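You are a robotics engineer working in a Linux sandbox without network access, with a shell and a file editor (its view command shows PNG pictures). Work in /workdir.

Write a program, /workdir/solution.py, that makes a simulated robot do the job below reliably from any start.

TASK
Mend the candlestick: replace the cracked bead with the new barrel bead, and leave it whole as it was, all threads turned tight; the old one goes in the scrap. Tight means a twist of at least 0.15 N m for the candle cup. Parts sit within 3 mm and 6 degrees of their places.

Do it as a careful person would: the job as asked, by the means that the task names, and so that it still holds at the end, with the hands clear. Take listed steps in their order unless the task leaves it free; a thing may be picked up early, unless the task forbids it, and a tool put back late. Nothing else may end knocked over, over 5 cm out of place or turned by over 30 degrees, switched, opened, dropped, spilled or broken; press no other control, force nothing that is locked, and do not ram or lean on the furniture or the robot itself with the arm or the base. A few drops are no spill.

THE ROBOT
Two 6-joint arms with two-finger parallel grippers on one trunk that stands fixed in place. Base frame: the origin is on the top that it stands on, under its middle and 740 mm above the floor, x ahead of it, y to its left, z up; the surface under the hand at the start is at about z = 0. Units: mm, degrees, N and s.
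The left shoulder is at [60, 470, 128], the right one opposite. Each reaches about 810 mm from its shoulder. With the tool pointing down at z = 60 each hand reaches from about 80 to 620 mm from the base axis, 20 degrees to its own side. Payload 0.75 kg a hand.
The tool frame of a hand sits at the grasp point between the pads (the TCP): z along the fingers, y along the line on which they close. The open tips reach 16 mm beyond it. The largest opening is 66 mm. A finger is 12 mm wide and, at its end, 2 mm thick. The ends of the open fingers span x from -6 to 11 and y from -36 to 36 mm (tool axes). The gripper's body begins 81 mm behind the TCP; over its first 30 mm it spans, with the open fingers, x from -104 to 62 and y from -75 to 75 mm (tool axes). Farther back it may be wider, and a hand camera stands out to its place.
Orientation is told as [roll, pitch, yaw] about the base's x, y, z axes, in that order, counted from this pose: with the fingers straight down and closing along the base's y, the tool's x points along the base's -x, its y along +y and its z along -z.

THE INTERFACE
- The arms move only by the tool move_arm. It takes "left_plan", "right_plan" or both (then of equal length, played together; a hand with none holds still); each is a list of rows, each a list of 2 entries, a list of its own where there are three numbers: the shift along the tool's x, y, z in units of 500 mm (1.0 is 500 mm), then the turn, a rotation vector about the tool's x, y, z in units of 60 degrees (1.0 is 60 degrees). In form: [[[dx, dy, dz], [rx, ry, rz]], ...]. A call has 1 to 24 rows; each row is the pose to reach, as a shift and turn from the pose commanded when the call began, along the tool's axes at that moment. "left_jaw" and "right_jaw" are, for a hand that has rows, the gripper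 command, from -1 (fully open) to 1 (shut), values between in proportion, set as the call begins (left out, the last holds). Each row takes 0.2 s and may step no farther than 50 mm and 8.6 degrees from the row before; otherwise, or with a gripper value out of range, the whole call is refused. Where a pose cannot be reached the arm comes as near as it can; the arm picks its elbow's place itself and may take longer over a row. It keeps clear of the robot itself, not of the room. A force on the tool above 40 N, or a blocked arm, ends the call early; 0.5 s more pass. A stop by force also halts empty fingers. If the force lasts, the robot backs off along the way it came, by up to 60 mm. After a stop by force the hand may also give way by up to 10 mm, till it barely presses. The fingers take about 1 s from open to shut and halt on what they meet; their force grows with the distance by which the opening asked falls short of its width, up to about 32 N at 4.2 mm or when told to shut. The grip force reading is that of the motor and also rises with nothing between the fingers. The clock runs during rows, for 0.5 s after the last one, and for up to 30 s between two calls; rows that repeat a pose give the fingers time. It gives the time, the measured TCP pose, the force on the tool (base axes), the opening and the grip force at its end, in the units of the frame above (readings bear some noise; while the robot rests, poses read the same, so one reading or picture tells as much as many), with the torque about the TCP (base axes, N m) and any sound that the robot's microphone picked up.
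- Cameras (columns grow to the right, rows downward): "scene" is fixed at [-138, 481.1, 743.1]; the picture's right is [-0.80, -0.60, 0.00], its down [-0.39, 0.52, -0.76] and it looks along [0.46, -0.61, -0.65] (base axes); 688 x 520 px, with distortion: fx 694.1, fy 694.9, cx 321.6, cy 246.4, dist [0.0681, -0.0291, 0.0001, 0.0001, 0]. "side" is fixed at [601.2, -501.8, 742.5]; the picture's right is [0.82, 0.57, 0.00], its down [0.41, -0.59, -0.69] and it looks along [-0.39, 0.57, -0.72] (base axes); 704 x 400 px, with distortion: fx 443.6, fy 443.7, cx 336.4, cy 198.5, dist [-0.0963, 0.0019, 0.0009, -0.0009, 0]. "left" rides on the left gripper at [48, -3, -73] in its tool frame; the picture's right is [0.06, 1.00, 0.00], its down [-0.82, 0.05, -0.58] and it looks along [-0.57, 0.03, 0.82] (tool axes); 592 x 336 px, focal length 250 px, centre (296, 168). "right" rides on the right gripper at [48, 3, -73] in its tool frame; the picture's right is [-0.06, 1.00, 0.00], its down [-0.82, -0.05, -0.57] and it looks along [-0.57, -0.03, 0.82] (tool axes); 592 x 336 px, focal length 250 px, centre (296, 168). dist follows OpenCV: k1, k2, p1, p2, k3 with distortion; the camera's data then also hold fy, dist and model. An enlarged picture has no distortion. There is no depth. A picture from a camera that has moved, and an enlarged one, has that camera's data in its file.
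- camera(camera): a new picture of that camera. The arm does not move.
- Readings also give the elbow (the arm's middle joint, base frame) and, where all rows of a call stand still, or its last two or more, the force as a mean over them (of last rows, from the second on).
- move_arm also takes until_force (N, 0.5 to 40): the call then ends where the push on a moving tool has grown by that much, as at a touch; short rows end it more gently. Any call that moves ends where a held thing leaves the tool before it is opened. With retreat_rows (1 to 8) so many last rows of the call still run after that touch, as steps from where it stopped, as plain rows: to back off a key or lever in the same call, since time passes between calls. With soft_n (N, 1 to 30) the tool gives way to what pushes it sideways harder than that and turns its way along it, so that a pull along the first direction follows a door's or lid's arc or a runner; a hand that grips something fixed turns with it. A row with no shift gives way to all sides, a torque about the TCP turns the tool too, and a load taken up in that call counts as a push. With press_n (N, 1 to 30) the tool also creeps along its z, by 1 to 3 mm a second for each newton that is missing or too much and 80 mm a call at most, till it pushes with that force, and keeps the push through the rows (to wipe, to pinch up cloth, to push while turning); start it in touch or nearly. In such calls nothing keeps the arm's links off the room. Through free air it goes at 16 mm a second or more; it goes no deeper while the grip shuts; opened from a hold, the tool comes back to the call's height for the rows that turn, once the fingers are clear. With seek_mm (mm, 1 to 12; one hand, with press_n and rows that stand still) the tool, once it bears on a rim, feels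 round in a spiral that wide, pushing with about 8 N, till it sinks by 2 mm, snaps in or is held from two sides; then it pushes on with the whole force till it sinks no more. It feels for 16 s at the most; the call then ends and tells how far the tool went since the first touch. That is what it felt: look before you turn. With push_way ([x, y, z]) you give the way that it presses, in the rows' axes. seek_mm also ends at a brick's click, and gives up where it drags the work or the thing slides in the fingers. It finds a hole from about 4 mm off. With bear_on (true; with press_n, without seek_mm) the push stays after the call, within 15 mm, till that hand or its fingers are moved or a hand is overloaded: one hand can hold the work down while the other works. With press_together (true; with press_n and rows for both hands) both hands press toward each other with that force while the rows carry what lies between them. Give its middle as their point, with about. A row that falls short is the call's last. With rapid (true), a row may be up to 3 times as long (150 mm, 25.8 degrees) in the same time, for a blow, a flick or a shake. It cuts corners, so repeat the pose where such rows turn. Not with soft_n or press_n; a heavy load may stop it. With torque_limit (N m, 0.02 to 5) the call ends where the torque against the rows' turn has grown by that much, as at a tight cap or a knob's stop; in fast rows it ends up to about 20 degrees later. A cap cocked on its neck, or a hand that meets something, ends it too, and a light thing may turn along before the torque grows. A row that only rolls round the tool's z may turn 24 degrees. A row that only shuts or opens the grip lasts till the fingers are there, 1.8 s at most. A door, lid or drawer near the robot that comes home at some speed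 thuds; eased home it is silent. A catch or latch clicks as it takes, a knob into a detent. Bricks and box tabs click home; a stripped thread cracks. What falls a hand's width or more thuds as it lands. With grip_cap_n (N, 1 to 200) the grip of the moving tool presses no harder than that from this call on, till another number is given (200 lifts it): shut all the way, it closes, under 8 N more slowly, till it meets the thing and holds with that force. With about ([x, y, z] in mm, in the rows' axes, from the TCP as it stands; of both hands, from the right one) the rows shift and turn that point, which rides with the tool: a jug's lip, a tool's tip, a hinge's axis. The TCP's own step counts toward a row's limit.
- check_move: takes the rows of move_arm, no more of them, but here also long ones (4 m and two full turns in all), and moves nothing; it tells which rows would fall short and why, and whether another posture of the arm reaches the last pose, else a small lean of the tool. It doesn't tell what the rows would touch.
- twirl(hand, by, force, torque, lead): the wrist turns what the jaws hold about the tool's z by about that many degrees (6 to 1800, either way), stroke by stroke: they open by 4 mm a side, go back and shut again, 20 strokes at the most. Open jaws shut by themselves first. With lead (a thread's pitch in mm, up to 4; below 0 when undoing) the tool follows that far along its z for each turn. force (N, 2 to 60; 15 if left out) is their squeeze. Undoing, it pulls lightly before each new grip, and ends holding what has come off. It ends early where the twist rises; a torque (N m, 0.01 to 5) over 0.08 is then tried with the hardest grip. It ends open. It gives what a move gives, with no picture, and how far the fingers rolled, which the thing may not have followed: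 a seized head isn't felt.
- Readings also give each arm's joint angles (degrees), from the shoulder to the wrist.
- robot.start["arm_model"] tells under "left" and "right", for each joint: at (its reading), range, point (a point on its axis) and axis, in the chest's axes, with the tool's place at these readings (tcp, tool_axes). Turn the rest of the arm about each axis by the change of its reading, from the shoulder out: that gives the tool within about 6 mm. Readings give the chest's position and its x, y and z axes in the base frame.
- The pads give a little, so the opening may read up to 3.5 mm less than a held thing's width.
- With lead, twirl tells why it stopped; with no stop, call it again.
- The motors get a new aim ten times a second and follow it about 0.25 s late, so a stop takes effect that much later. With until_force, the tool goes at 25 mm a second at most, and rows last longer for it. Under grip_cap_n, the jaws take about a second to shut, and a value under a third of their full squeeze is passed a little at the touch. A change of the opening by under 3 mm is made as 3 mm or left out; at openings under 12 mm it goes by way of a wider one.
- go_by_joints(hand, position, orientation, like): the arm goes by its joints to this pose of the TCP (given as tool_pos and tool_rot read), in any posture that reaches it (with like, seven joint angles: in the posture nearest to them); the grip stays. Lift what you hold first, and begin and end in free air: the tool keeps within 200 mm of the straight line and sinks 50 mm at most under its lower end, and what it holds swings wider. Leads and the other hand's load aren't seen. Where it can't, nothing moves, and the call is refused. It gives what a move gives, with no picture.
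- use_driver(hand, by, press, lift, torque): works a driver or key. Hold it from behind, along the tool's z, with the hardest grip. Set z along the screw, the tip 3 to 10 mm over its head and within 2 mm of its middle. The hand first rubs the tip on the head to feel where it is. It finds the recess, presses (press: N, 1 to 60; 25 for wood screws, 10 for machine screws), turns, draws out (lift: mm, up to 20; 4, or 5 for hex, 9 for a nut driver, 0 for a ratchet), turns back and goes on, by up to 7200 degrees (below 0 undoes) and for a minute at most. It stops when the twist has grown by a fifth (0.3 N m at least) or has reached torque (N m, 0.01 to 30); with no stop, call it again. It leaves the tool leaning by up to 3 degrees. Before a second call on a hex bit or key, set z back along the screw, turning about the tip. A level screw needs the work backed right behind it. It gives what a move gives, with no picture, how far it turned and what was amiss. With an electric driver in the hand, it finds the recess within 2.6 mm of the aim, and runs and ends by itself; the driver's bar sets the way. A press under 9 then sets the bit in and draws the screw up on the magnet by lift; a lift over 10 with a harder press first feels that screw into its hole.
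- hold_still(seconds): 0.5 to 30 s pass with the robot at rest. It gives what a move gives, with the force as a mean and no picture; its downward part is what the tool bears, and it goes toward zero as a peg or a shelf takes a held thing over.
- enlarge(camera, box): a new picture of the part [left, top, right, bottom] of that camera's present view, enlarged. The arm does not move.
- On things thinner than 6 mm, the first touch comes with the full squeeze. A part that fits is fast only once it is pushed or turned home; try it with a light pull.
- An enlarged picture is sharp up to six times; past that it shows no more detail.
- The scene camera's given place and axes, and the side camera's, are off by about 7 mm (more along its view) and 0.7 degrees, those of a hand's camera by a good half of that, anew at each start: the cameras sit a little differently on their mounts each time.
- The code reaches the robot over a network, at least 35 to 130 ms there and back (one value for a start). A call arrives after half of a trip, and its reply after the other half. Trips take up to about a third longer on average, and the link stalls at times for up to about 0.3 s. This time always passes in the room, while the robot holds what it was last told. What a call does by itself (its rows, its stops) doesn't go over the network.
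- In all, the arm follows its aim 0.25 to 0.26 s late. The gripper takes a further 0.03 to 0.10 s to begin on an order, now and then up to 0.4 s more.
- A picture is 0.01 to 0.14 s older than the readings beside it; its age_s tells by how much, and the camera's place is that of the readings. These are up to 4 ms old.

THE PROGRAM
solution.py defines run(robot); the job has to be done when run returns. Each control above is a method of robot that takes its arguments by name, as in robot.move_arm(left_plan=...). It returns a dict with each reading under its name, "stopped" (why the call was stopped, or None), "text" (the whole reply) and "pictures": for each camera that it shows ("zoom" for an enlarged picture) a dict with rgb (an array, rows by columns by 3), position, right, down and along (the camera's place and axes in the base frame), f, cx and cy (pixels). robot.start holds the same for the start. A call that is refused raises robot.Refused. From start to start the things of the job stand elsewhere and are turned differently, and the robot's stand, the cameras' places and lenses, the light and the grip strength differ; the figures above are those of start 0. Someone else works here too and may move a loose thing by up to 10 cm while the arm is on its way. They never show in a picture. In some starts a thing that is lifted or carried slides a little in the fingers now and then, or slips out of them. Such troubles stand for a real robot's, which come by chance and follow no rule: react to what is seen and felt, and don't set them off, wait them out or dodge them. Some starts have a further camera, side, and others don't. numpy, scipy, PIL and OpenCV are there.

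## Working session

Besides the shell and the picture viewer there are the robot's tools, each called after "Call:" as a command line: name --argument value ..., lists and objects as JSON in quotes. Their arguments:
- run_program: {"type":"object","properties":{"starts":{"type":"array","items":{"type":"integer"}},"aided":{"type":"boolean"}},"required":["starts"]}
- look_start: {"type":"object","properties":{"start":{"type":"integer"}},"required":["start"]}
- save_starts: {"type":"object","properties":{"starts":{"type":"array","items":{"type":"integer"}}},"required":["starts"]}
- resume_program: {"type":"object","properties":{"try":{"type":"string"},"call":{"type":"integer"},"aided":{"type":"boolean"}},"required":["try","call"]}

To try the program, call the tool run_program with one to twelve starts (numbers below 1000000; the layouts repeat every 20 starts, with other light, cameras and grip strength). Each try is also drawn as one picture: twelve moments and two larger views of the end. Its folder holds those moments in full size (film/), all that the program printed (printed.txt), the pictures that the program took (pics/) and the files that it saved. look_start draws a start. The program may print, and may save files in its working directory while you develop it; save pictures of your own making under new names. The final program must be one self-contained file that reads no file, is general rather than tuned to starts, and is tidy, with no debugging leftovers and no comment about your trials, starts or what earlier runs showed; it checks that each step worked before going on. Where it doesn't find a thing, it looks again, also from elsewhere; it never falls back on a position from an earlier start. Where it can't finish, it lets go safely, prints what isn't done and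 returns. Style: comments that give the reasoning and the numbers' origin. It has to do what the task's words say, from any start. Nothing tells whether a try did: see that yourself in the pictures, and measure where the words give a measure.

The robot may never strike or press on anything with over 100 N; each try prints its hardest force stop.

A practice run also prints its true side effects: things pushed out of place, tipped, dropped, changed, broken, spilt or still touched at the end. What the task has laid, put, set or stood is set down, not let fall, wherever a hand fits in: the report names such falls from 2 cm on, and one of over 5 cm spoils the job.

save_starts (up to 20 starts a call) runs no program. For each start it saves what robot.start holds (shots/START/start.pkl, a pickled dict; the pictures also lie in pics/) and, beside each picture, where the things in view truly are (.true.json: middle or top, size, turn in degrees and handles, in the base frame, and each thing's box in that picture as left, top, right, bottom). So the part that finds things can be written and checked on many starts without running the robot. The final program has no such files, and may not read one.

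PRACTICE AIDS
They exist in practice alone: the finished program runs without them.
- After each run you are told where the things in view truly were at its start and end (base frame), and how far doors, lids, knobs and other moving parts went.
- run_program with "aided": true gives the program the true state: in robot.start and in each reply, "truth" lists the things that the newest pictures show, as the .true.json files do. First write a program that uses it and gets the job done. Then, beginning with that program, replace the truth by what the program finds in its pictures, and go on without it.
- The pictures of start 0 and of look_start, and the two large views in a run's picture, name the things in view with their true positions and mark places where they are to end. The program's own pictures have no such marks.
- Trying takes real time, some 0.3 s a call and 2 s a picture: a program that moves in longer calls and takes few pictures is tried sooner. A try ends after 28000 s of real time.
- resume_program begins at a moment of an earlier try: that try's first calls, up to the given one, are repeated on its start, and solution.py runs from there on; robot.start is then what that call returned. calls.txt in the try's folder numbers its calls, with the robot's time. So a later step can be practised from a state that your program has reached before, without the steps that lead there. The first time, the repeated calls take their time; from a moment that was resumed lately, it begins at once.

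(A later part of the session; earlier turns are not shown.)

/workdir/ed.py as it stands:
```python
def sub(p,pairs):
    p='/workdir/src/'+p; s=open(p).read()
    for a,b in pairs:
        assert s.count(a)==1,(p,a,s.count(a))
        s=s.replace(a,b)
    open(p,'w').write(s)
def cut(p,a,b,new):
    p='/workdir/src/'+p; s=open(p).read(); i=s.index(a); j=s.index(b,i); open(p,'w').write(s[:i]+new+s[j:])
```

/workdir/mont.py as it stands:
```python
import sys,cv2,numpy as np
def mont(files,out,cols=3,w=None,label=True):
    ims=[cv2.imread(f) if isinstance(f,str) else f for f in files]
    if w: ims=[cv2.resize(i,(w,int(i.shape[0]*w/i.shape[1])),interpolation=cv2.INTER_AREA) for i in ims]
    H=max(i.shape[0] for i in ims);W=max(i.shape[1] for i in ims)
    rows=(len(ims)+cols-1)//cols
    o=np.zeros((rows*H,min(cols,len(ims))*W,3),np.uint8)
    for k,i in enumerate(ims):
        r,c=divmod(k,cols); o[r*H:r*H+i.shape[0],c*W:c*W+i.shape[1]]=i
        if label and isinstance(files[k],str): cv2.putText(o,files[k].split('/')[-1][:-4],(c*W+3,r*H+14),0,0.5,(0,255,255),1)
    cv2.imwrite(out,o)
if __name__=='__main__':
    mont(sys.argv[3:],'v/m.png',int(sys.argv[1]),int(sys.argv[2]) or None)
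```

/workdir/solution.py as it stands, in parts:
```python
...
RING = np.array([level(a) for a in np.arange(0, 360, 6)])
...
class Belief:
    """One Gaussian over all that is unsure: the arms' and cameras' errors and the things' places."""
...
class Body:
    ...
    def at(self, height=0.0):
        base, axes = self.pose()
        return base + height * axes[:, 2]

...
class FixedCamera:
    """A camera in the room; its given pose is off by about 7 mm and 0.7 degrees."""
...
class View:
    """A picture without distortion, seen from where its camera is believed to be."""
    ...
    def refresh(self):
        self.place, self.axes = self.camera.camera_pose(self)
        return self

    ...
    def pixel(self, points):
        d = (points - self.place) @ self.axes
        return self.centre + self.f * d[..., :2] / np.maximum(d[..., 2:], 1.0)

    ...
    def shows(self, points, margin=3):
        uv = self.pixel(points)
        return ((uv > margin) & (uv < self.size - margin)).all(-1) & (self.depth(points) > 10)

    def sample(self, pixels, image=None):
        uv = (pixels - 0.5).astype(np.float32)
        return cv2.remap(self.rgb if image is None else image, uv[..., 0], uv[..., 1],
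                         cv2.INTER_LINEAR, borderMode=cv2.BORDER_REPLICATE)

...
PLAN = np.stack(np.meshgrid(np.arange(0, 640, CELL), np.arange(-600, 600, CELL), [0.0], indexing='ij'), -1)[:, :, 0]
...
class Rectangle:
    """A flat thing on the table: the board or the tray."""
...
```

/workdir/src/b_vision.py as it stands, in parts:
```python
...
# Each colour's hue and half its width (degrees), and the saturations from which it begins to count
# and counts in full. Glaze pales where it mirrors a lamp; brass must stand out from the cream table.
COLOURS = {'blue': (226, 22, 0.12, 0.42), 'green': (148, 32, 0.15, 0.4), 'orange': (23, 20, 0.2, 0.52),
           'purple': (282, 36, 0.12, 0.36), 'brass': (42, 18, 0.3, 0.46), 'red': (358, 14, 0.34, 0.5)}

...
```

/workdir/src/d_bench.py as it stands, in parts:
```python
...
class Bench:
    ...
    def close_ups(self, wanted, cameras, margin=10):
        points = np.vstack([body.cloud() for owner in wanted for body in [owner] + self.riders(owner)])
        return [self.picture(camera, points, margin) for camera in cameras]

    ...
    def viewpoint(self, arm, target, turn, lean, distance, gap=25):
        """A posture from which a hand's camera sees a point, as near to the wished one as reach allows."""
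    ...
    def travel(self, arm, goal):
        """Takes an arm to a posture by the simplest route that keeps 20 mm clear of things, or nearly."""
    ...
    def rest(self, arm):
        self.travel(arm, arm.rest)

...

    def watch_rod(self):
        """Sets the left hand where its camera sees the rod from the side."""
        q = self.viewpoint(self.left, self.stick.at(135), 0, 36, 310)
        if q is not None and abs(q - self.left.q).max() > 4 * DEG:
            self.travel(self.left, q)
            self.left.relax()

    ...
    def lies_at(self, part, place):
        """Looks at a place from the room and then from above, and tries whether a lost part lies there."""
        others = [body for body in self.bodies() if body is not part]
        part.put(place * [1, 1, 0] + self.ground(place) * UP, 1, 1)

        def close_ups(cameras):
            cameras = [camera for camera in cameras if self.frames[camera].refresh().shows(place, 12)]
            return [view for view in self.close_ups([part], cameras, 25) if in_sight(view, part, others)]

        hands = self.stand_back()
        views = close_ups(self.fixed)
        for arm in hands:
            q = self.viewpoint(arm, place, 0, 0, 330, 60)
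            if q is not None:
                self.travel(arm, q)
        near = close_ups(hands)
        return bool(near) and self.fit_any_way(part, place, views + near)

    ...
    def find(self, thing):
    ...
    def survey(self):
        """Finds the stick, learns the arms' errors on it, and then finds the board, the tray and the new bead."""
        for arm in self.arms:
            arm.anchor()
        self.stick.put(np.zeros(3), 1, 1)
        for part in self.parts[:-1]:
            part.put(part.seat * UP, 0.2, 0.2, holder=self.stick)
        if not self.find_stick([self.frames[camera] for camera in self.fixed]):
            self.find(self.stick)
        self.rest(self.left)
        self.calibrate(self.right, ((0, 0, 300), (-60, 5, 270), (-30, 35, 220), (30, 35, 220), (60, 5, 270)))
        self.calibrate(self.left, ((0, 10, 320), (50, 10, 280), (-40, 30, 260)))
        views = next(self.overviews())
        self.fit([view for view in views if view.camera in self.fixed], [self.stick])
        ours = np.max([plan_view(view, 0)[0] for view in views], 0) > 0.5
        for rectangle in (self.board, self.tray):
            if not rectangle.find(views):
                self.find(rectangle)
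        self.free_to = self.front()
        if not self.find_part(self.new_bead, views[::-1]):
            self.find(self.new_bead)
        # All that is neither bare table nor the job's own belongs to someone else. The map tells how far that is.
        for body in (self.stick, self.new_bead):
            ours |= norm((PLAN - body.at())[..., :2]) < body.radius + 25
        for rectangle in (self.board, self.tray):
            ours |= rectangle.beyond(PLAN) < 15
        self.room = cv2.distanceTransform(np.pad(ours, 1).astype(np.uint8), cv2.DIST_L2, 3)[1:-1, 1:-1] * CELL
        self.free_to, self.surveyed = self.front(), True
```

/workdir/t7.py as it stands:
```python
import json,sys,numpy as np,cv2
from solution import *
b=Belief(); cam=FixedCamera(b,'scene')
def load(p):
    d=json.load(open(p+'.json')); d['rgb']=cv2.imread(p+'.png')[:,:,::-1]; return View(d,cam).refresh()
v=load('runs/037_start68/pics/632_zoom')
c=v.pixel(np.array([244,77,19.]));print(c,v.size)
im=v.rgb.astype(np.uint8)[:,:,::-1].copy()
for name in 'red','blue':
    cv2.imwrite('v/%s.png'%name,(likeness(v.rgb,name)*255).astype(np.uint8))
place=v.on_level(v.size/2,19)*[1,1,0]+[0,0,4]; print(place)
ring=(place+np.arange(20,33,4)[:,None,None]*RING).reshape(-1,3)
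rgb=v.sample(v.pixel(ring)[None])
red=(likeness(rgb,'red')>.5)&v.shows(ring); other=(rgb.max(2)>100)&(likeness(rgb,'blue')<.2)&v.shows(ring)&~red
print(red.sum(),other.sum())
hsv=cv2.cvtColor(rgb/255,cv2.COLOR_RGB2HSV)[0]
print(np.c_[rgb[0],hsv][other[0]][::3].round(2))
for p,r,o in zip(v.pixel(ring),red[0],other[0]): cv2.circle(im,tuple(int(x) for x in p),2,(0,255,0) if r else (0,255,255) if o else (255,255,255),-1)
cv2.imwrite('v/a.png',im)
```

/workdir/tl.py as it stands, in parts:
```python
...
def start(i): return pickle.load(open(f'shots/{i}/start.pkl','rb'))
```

```bash
cd /workdir && export OMP_NUM_THREADS=1 OPENBLAS_NUM_THREADS=1 && cat > t18.py <<'EOF'
import json,sys,glob,pickle,numpy as np,cv2
import solution as S
from solution import *
rows=[]
for d in sorted(glob.glob('shots/*'),key=lambda s:int(s[6:])):
    st=pickle.load(open(d+'/start.pkl','rb'))
    tray=None
    for f in glob.glob(d+'/pics/*.true.json'):
        for t in json.load(open(f))['things']:
            if t['name']=='scrap tray': tray=t
    if not tray: continue
    c=np.array(tray['centre'])*[1,1,0]+[0,0,4]
    for name,p in st['pictures'].items():
        v=View(p,FixedCamera(Belief(),name)).refresh()
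        ring=(c+np.arange(4,25,4)[:,None,None]*RING).reshape(-1,3)
        if not v.shows(ring).all(): continue
        rgb=v.sample(v.pixel(ring)[None]); h,s,val=cv2.split(cv2.cvtColor(rgb/255,cv2.COLOR_RGB2HSV)); h=(h+180)%360-180
        ok=(abs(h)<25)&(val>.2)&(s>.12)
        if ok.mean()<.5: continue
        pts=PLAN[30:110:2,60:240:2]; t=v.sample(v.pixel(pts)); m=v.shows(pts); t=t[m]; t=t[t.mean(1)>np.median(t.mean(1))]
        th,ts,tv=cv2.cvtColor(np.median(t,0)[None,None].astype(np.float32)/255,cv2.COLOR_RGB2HSV)[0,0]
        rows.append((int(d[6:]),name,*np.percentile(h[ok],[10,90]),*np.percentile(s[ok],[10,50]),np.median(val[ok]),th,ts))
rows.sort(key=lambda r:r[4])
for r in rows[:25]: print('%5d %-6s hue %5.1f %5.1f sat %.2f %.2f val %.2f | table hue %5.1f sat %.2f'%r)
a=np.array([r[2:] for r in rows]); print(len(rows)); print(a.min(0).round(2)); print(a.max(0).round(2))
EOF
python3 t18.py
```

```text
 5012 right  hue  -7.9   4.7 sat 0.41 0.46 val 0.51 | table hue  51.8 sat 0.11
 5006 right  hue  -9.2  -3.0 sat 0.41 0.44 val 0.58 | table hue  59.6 sat 0.09
   12 right  hue -11.8   5.4 sat 0.41 0.49 val 0.43 | table hue  49.7 sat 0.10
    3 scene  hue   0.6   2.3 sat 0.41 0.46 val 0.58 | table hue  98.0 sat 0.08
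 5013 scene  hue -13.8 -11.4 sat 0.43 0.45 val 0.51 | table hue 166.4 sat 0.08
    9 right  hue  -8.6   0.1 sat 0.43 0.49 val 0.53 | table hue  53.0 sat 0.10
   18 scene  hue -12.7 -10.9 sat 0.43 0.45 val 0.53 | table hue 150.3 sat 0.08
   11 side   hue -10.1  -7.6 sat 0.44 0.45 val 0.55 | table hue  54.4 sat 0.09
 5014 side   hue  -4.7   1.4 sat 0.44 0.64 val 0.57 | table hue  54.9 sat 0.11
 5014 scene  hue -10.6   3.5 sat 0.44 0.46 val 0.56 | table hue  78.2 sat 0.06
   18 right  hue  -7.6  -5.3 sat 0.45 0.48 val 0.62 | table hue  49.9 sat 0.12
 5018 right  hue  -9.1  -7.1 sat 0.45 0.48 val 0.58 | table hue  72.1 sat 0.07
    0 side   hue  -8.8  -7.4 sat 0.45 0.47 val 0.59 | table hue  72.3 sat 0.08
    1 scene  hue  -8.1  -5.5 sat 0.46 0.48 val 0.60 | table hue  57.9 sat 0.11
   19 side   hue   5.1   7.4 sat 0.47 0.49 val 0.48 | table hue  54.7 sat 0.14
 5019 scene  hue  -8.9  -6.6 sat 0.47 0.51 val 0.54 | table hue 125.7 sat 0.06
    5 side   hue   2.7   4.0 sat 0.48 0.49 val 0.62 | table hue  60.6 sat 0.09
 5014 right  hue  -4.9  -2.1 sat 0.48 0.51 val 0.52 | table hue  53.1 sat 0.13
   11 scene  hue   3.8   5.0 sat 0.48 0.51 val 0.58 | table hue  56.7 sat 0.10
 5019 side   hue  -7.2  -5.9 sat 0.49 0.51 val 0.53 | table hue  71.4 sat 0.08
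 5008 side   hue  -5.8  -3.5 sat 0.50 0.52 val 0.56 | table hue  48.4 sat 0.11
   12 scene  hue  -6.3  -5.2 sat 0.50 0.52 val 0.61 | table hue  54.0 sat 0.10
   14 right  hue  -5.3  -2.6 sat 0.51 0.53 val 0.49 | table hue  51.0 sat 0.12
    9 side   hue  -4.5  -2.2 sat 0.51 0.59 val 0.54 | table hue  70.4 sat 0.07
 5001 right  hue  -6.7   5.2 sat 0.51 0.57 val 0.41 | table hue  52.0 sat 0.13
78
[-13.78 -11.38   0.41   0.44   0.34  34.33   0.04]
[  5.06  11.57   0.71   0.72   0.79 166.36   0.24]
```

```bash
cd /workdir && export OMP_NUM_THREADS=1 OPENBLAS_NUM_THREADS=1 && python3 - <<'EOF'
from ed import *
sub('b_vision.py',[
("""# and counts in full. Glaze pales where it mirrors a lamp; brass must stand out from the cream table.
""","""# and counts in full. Glaze and the tray's floor pale where they mirror a lamp; brass must stand out
# from the cream table, whose saturation goes up to 0.25.
"""),
("'red': (358, 14, 0.34, 0.5)","'red': (358, 14, 0.2, 0.34)")])
sub('d_bench.py',[
("""        views = close_ups(self.fixed)
        for arm in hands:
            q = self.viewpoint(arm, place, 0, 0, 330, 60)
            if q is not None:
                self.travel(arm, q)
""","""        views = close_ups(self.fixed)
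        for arm in hands:
            self.look_down_on(arm, place)
"""),
("""    def watch_rod(self):
""","""    def look_down_on(self, arm, place):
        \"\"\"Sets a hand where its camera sees a place on the table from above, if it reaches.\"\"\"
        q = self.viewpoint(arm, place, 0, 0, 330, 60)
        if q is not None:
            self.travel(arm, q)

    def watch_rod(self):
""")])
sub('e_job.py',[
("""        self.rest(self.left)
        bead, cameras = self.old_bead, self.fixed + self.arms
""","""        bead, cameras = self.old_bead, self.fixed + [self.left]
        self.look_down_on(self.left, bead.at())
""")])
EOF
python3 fin.py; python3 t7.py | sed -n 3p
cat > t19.py <<'EOF'
import json,sys,glob,pickle,numpy as np,cv2
import solution as S
from solution import *
def one(d):
    st=pickle.load(open(d+'/start.pkl','rb')); tray=None
    for f in glob.glob(d+'/pics/*.true.json'):
        for t in json.load(open(f))['things']:
            if t['name']=='scrap tray': tray=t
    if not tray: return d+' -'
    out=d
    for c in (358,14,.34,.5),(358,14,.2,.34):
        S.COLOURS['red']=c
        vs=[View(p,FixedCamera(Belief(),n)) for n,p in st['pictures'].items() if n in('scene','side')]
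        r=Rectangle('t',(110,90),22,2)
        out+='  %s'%(np.round(r.middle[:2]-tray['centre'][:2]) if r.find(vs) else 'none')
    return out
from multiprocessing import Pool
for r in Pool(2).map(one,sorted(glob.glob('shots/*'),key=lambda s:int(s[6:]))): print(r)
EOF
python3 t19.py | column -c 200
```

```text
unused camera_pose view
unused attrs set()
2044 lines; long: []
175 7bash: column: command not found
Exception ignored on flushing sys.stdout:
BrokenPipeError: [Errno 32] Broken pipe
```

View /workdir/runs/037_start70/film.png

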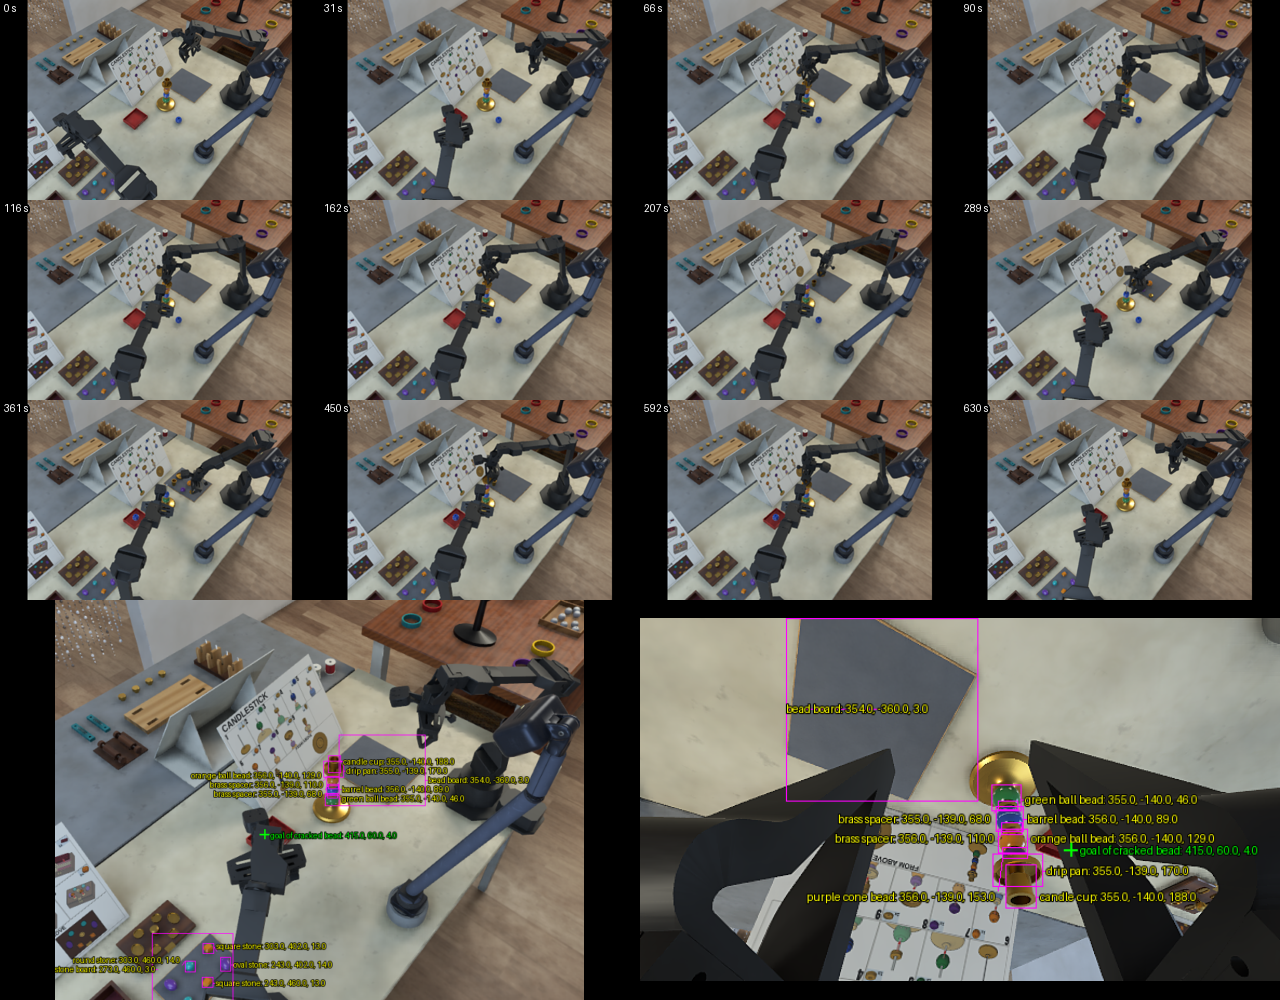

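```bash
cd /workdir && export OMP_NUM_THREADS=1 OPENBLAS_NUM_THREADS=1 && python3 t19.py | paste - - ; for s in 62 65 70; do echo $s; ls runs/037_start$s/pics | grep -v zoom | grep png | tr '\n' ' '; echo; done
```

```text
shots/0  [-1.  4.]  [-1.  4.]	shots/1  [-7.  2.]  [-7.  2.]
shots/2 -	shots/3  [-5. 11.]  [ -5. -13.]
shots/4 -	shots/5  [-7. -2.]  [-7. -2.]
shots/6 -	shots/7  [-3. -8.]  [-3. -8.]
shots/8 -	shots/9  [7. 2.]  [7. 2.]
shots/10 -	shots/11  [-2. 11.]  [-2.  7.]
shots/12  [ 1. -6.]  [ 1. -6.]	shots/13 -
shots/14  [-2.  1.]  [-2.  1.]	shots/15 -
shots/16 -	shots/17 -
shots/18  [-2. -9.]  [-2. -9.]	shots/19  [ 4. 25.]  [ 4. 29.]
shots/5000  [-17.   8.]  [-17.   4.]	shots/5001  [-7. -6.]  [-7. -6.]
shots/5002 -	shots/5003  [11. -1.]  [11. -1.]
shots/5004 -	shots/5005  [-7. -2.]  [-7. -2.]
shots/5006  [-17.  -2.]  [-17.  -2.]	shots/5007 -
shots/5008  [8. 4.]  [8. 4.]	shots/5009  [3. 2.]  [-1.  6.]
shots/5010 -	shots/5011  [-2. -9.]  [-2. -9.]
shots/5012  [1. 6.]  [ 1. 10.]	shots/5013  [ 4. -7.]  [ 4. -3.]
shots/5014  [ 6. -3.]  [ 6. -3.]	shots/5015  [-5.  2.]  [-9.  2.]
shots/5016 -	shots/5017 -
shots/5018  [-6. -9.]  [-6. -9.]	shots/5019  [-8. -3.]  [-8. -3.]
62
000_left.png 000_right.png 000_scene.png 000_side.png 033_scene.png 034_side.png 035_left.png 036_right.png 223_right.png 239_scene.png 240_side.png 241_left.png 242_right.png 252_scene.png 253_side.png 254_left.png 255_right.png 265_scene.png 266_side.png 267_left.png 268_right.png 
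65
000_left.png 000_right.png 000_scene.png 000_side.png 035_scene.png 036_side.png 037_left.png 038_right.png 222_right.png 238_scene.png 239_side.png 240_left.png 241_right.png 
70
000_left.png 000_right.png 000_scene.png 000_side.png 032_scene.png 033_side.png 034_left.png 035_right.png 225_right.png 363_scene.png 364_side.png 365_left.png 366_right.png 
```

```bash
cd /workdir && A=runs/037_start62/pics; B=runs/037_start65/pics; C=runs/037_start70/pics; ls $C | grep png | sed -n '/35[0-9]_/p' | tr '\n' ' '; python3 mont.py 4 330 $A/033_scene.png $A/239_scene.png $A/265_scene.png $A/268_right.png $B/035_scene.png $B/238_scene.png $B/036_side.png $B/239_side.png $C/032_scene.png $C/363_scene.png $C/366_right.png $(ls $C/35[4-8]_zoom.png | head -1)
```

```text
350_zoom.png 353_zoom.png 359_zoom.png ls: cannot access 'runs/037_start70/pics/35[4-8]_zoom.png': No such file or directory
```

View /workdir/v/m.png

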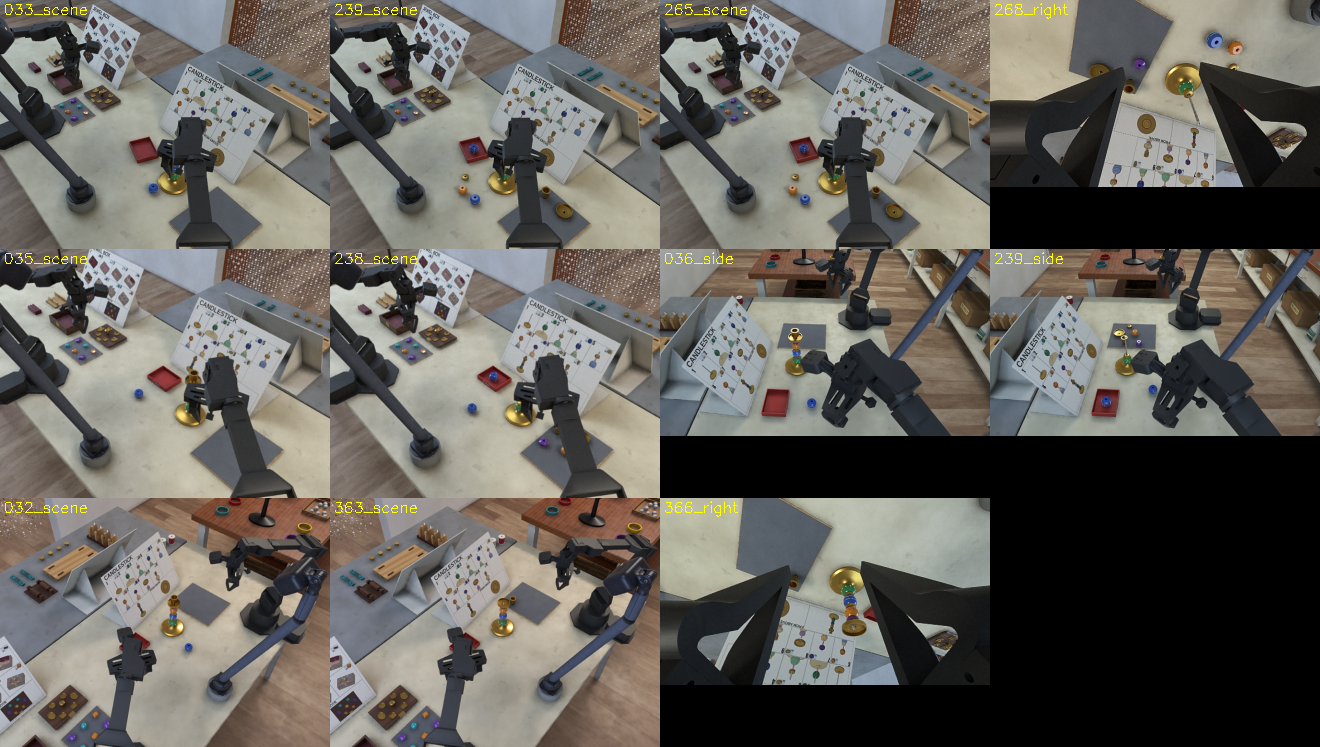

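```bash
cd /workdir && C=runs/037_start70/pics; ls $C | grep png | sed -n '/3[4-7][0-9]_/p' | tr '\n' ' '; echo;  ls $C | grep png | sed -n '/1[2-4][0-9]_/p' | tr '\n' ' '; python3 mont.py 4 330 $(ls $C/3[4-7]?_zoom.png | tail -16)
```

```text
344_zoom.png 345_zoom.png 349_zoom.png 350_zoom.png 353_zoom.png 359_zoom.png 360_zoom.png 361_zoom.png 362_zoom.png 363_scene.png 364_side.png 365_left.png 366_right.png 367_zoom.png 368_zoom.png 371_zoom.png 372_zoom.png 376_zoom.png 
123_zoom.png 136_zoom.png 137_zoom.png 142_zoom.png 145_zoom.png 
```

View /workdir/v/m.png

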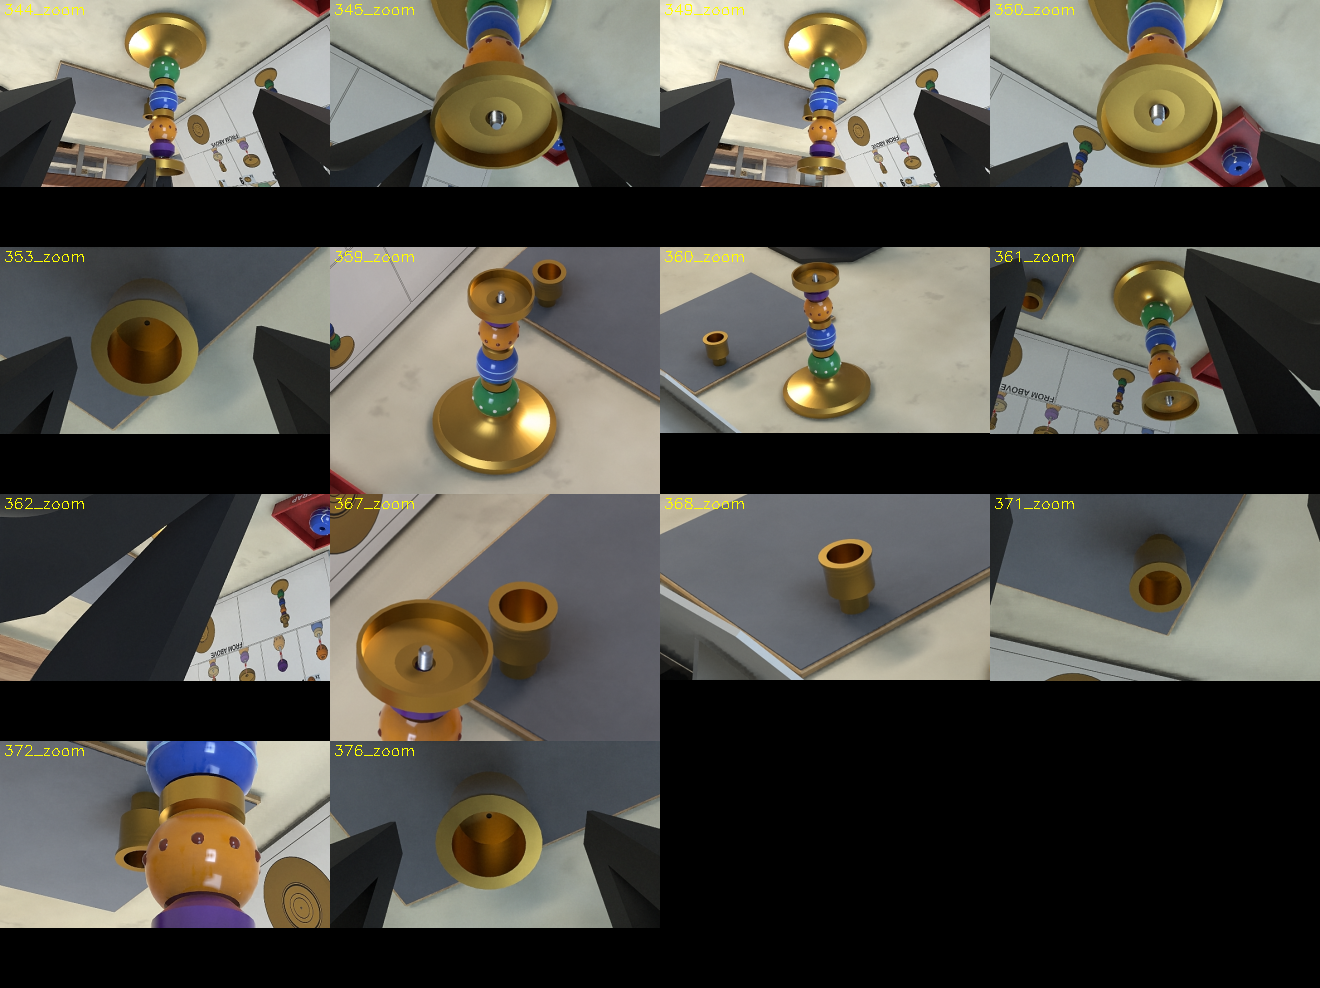

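```bash
cd /workdir && python3 fin.py && python3 -m py_compile solution.py && md5sum solution.py && cp solution.py final_038.py
```

```text
unused camera_pose view
unused attrs set()
2044 lines; long: []
3f3e2e481bd24db7192be068cad2b89f  solution.py
```

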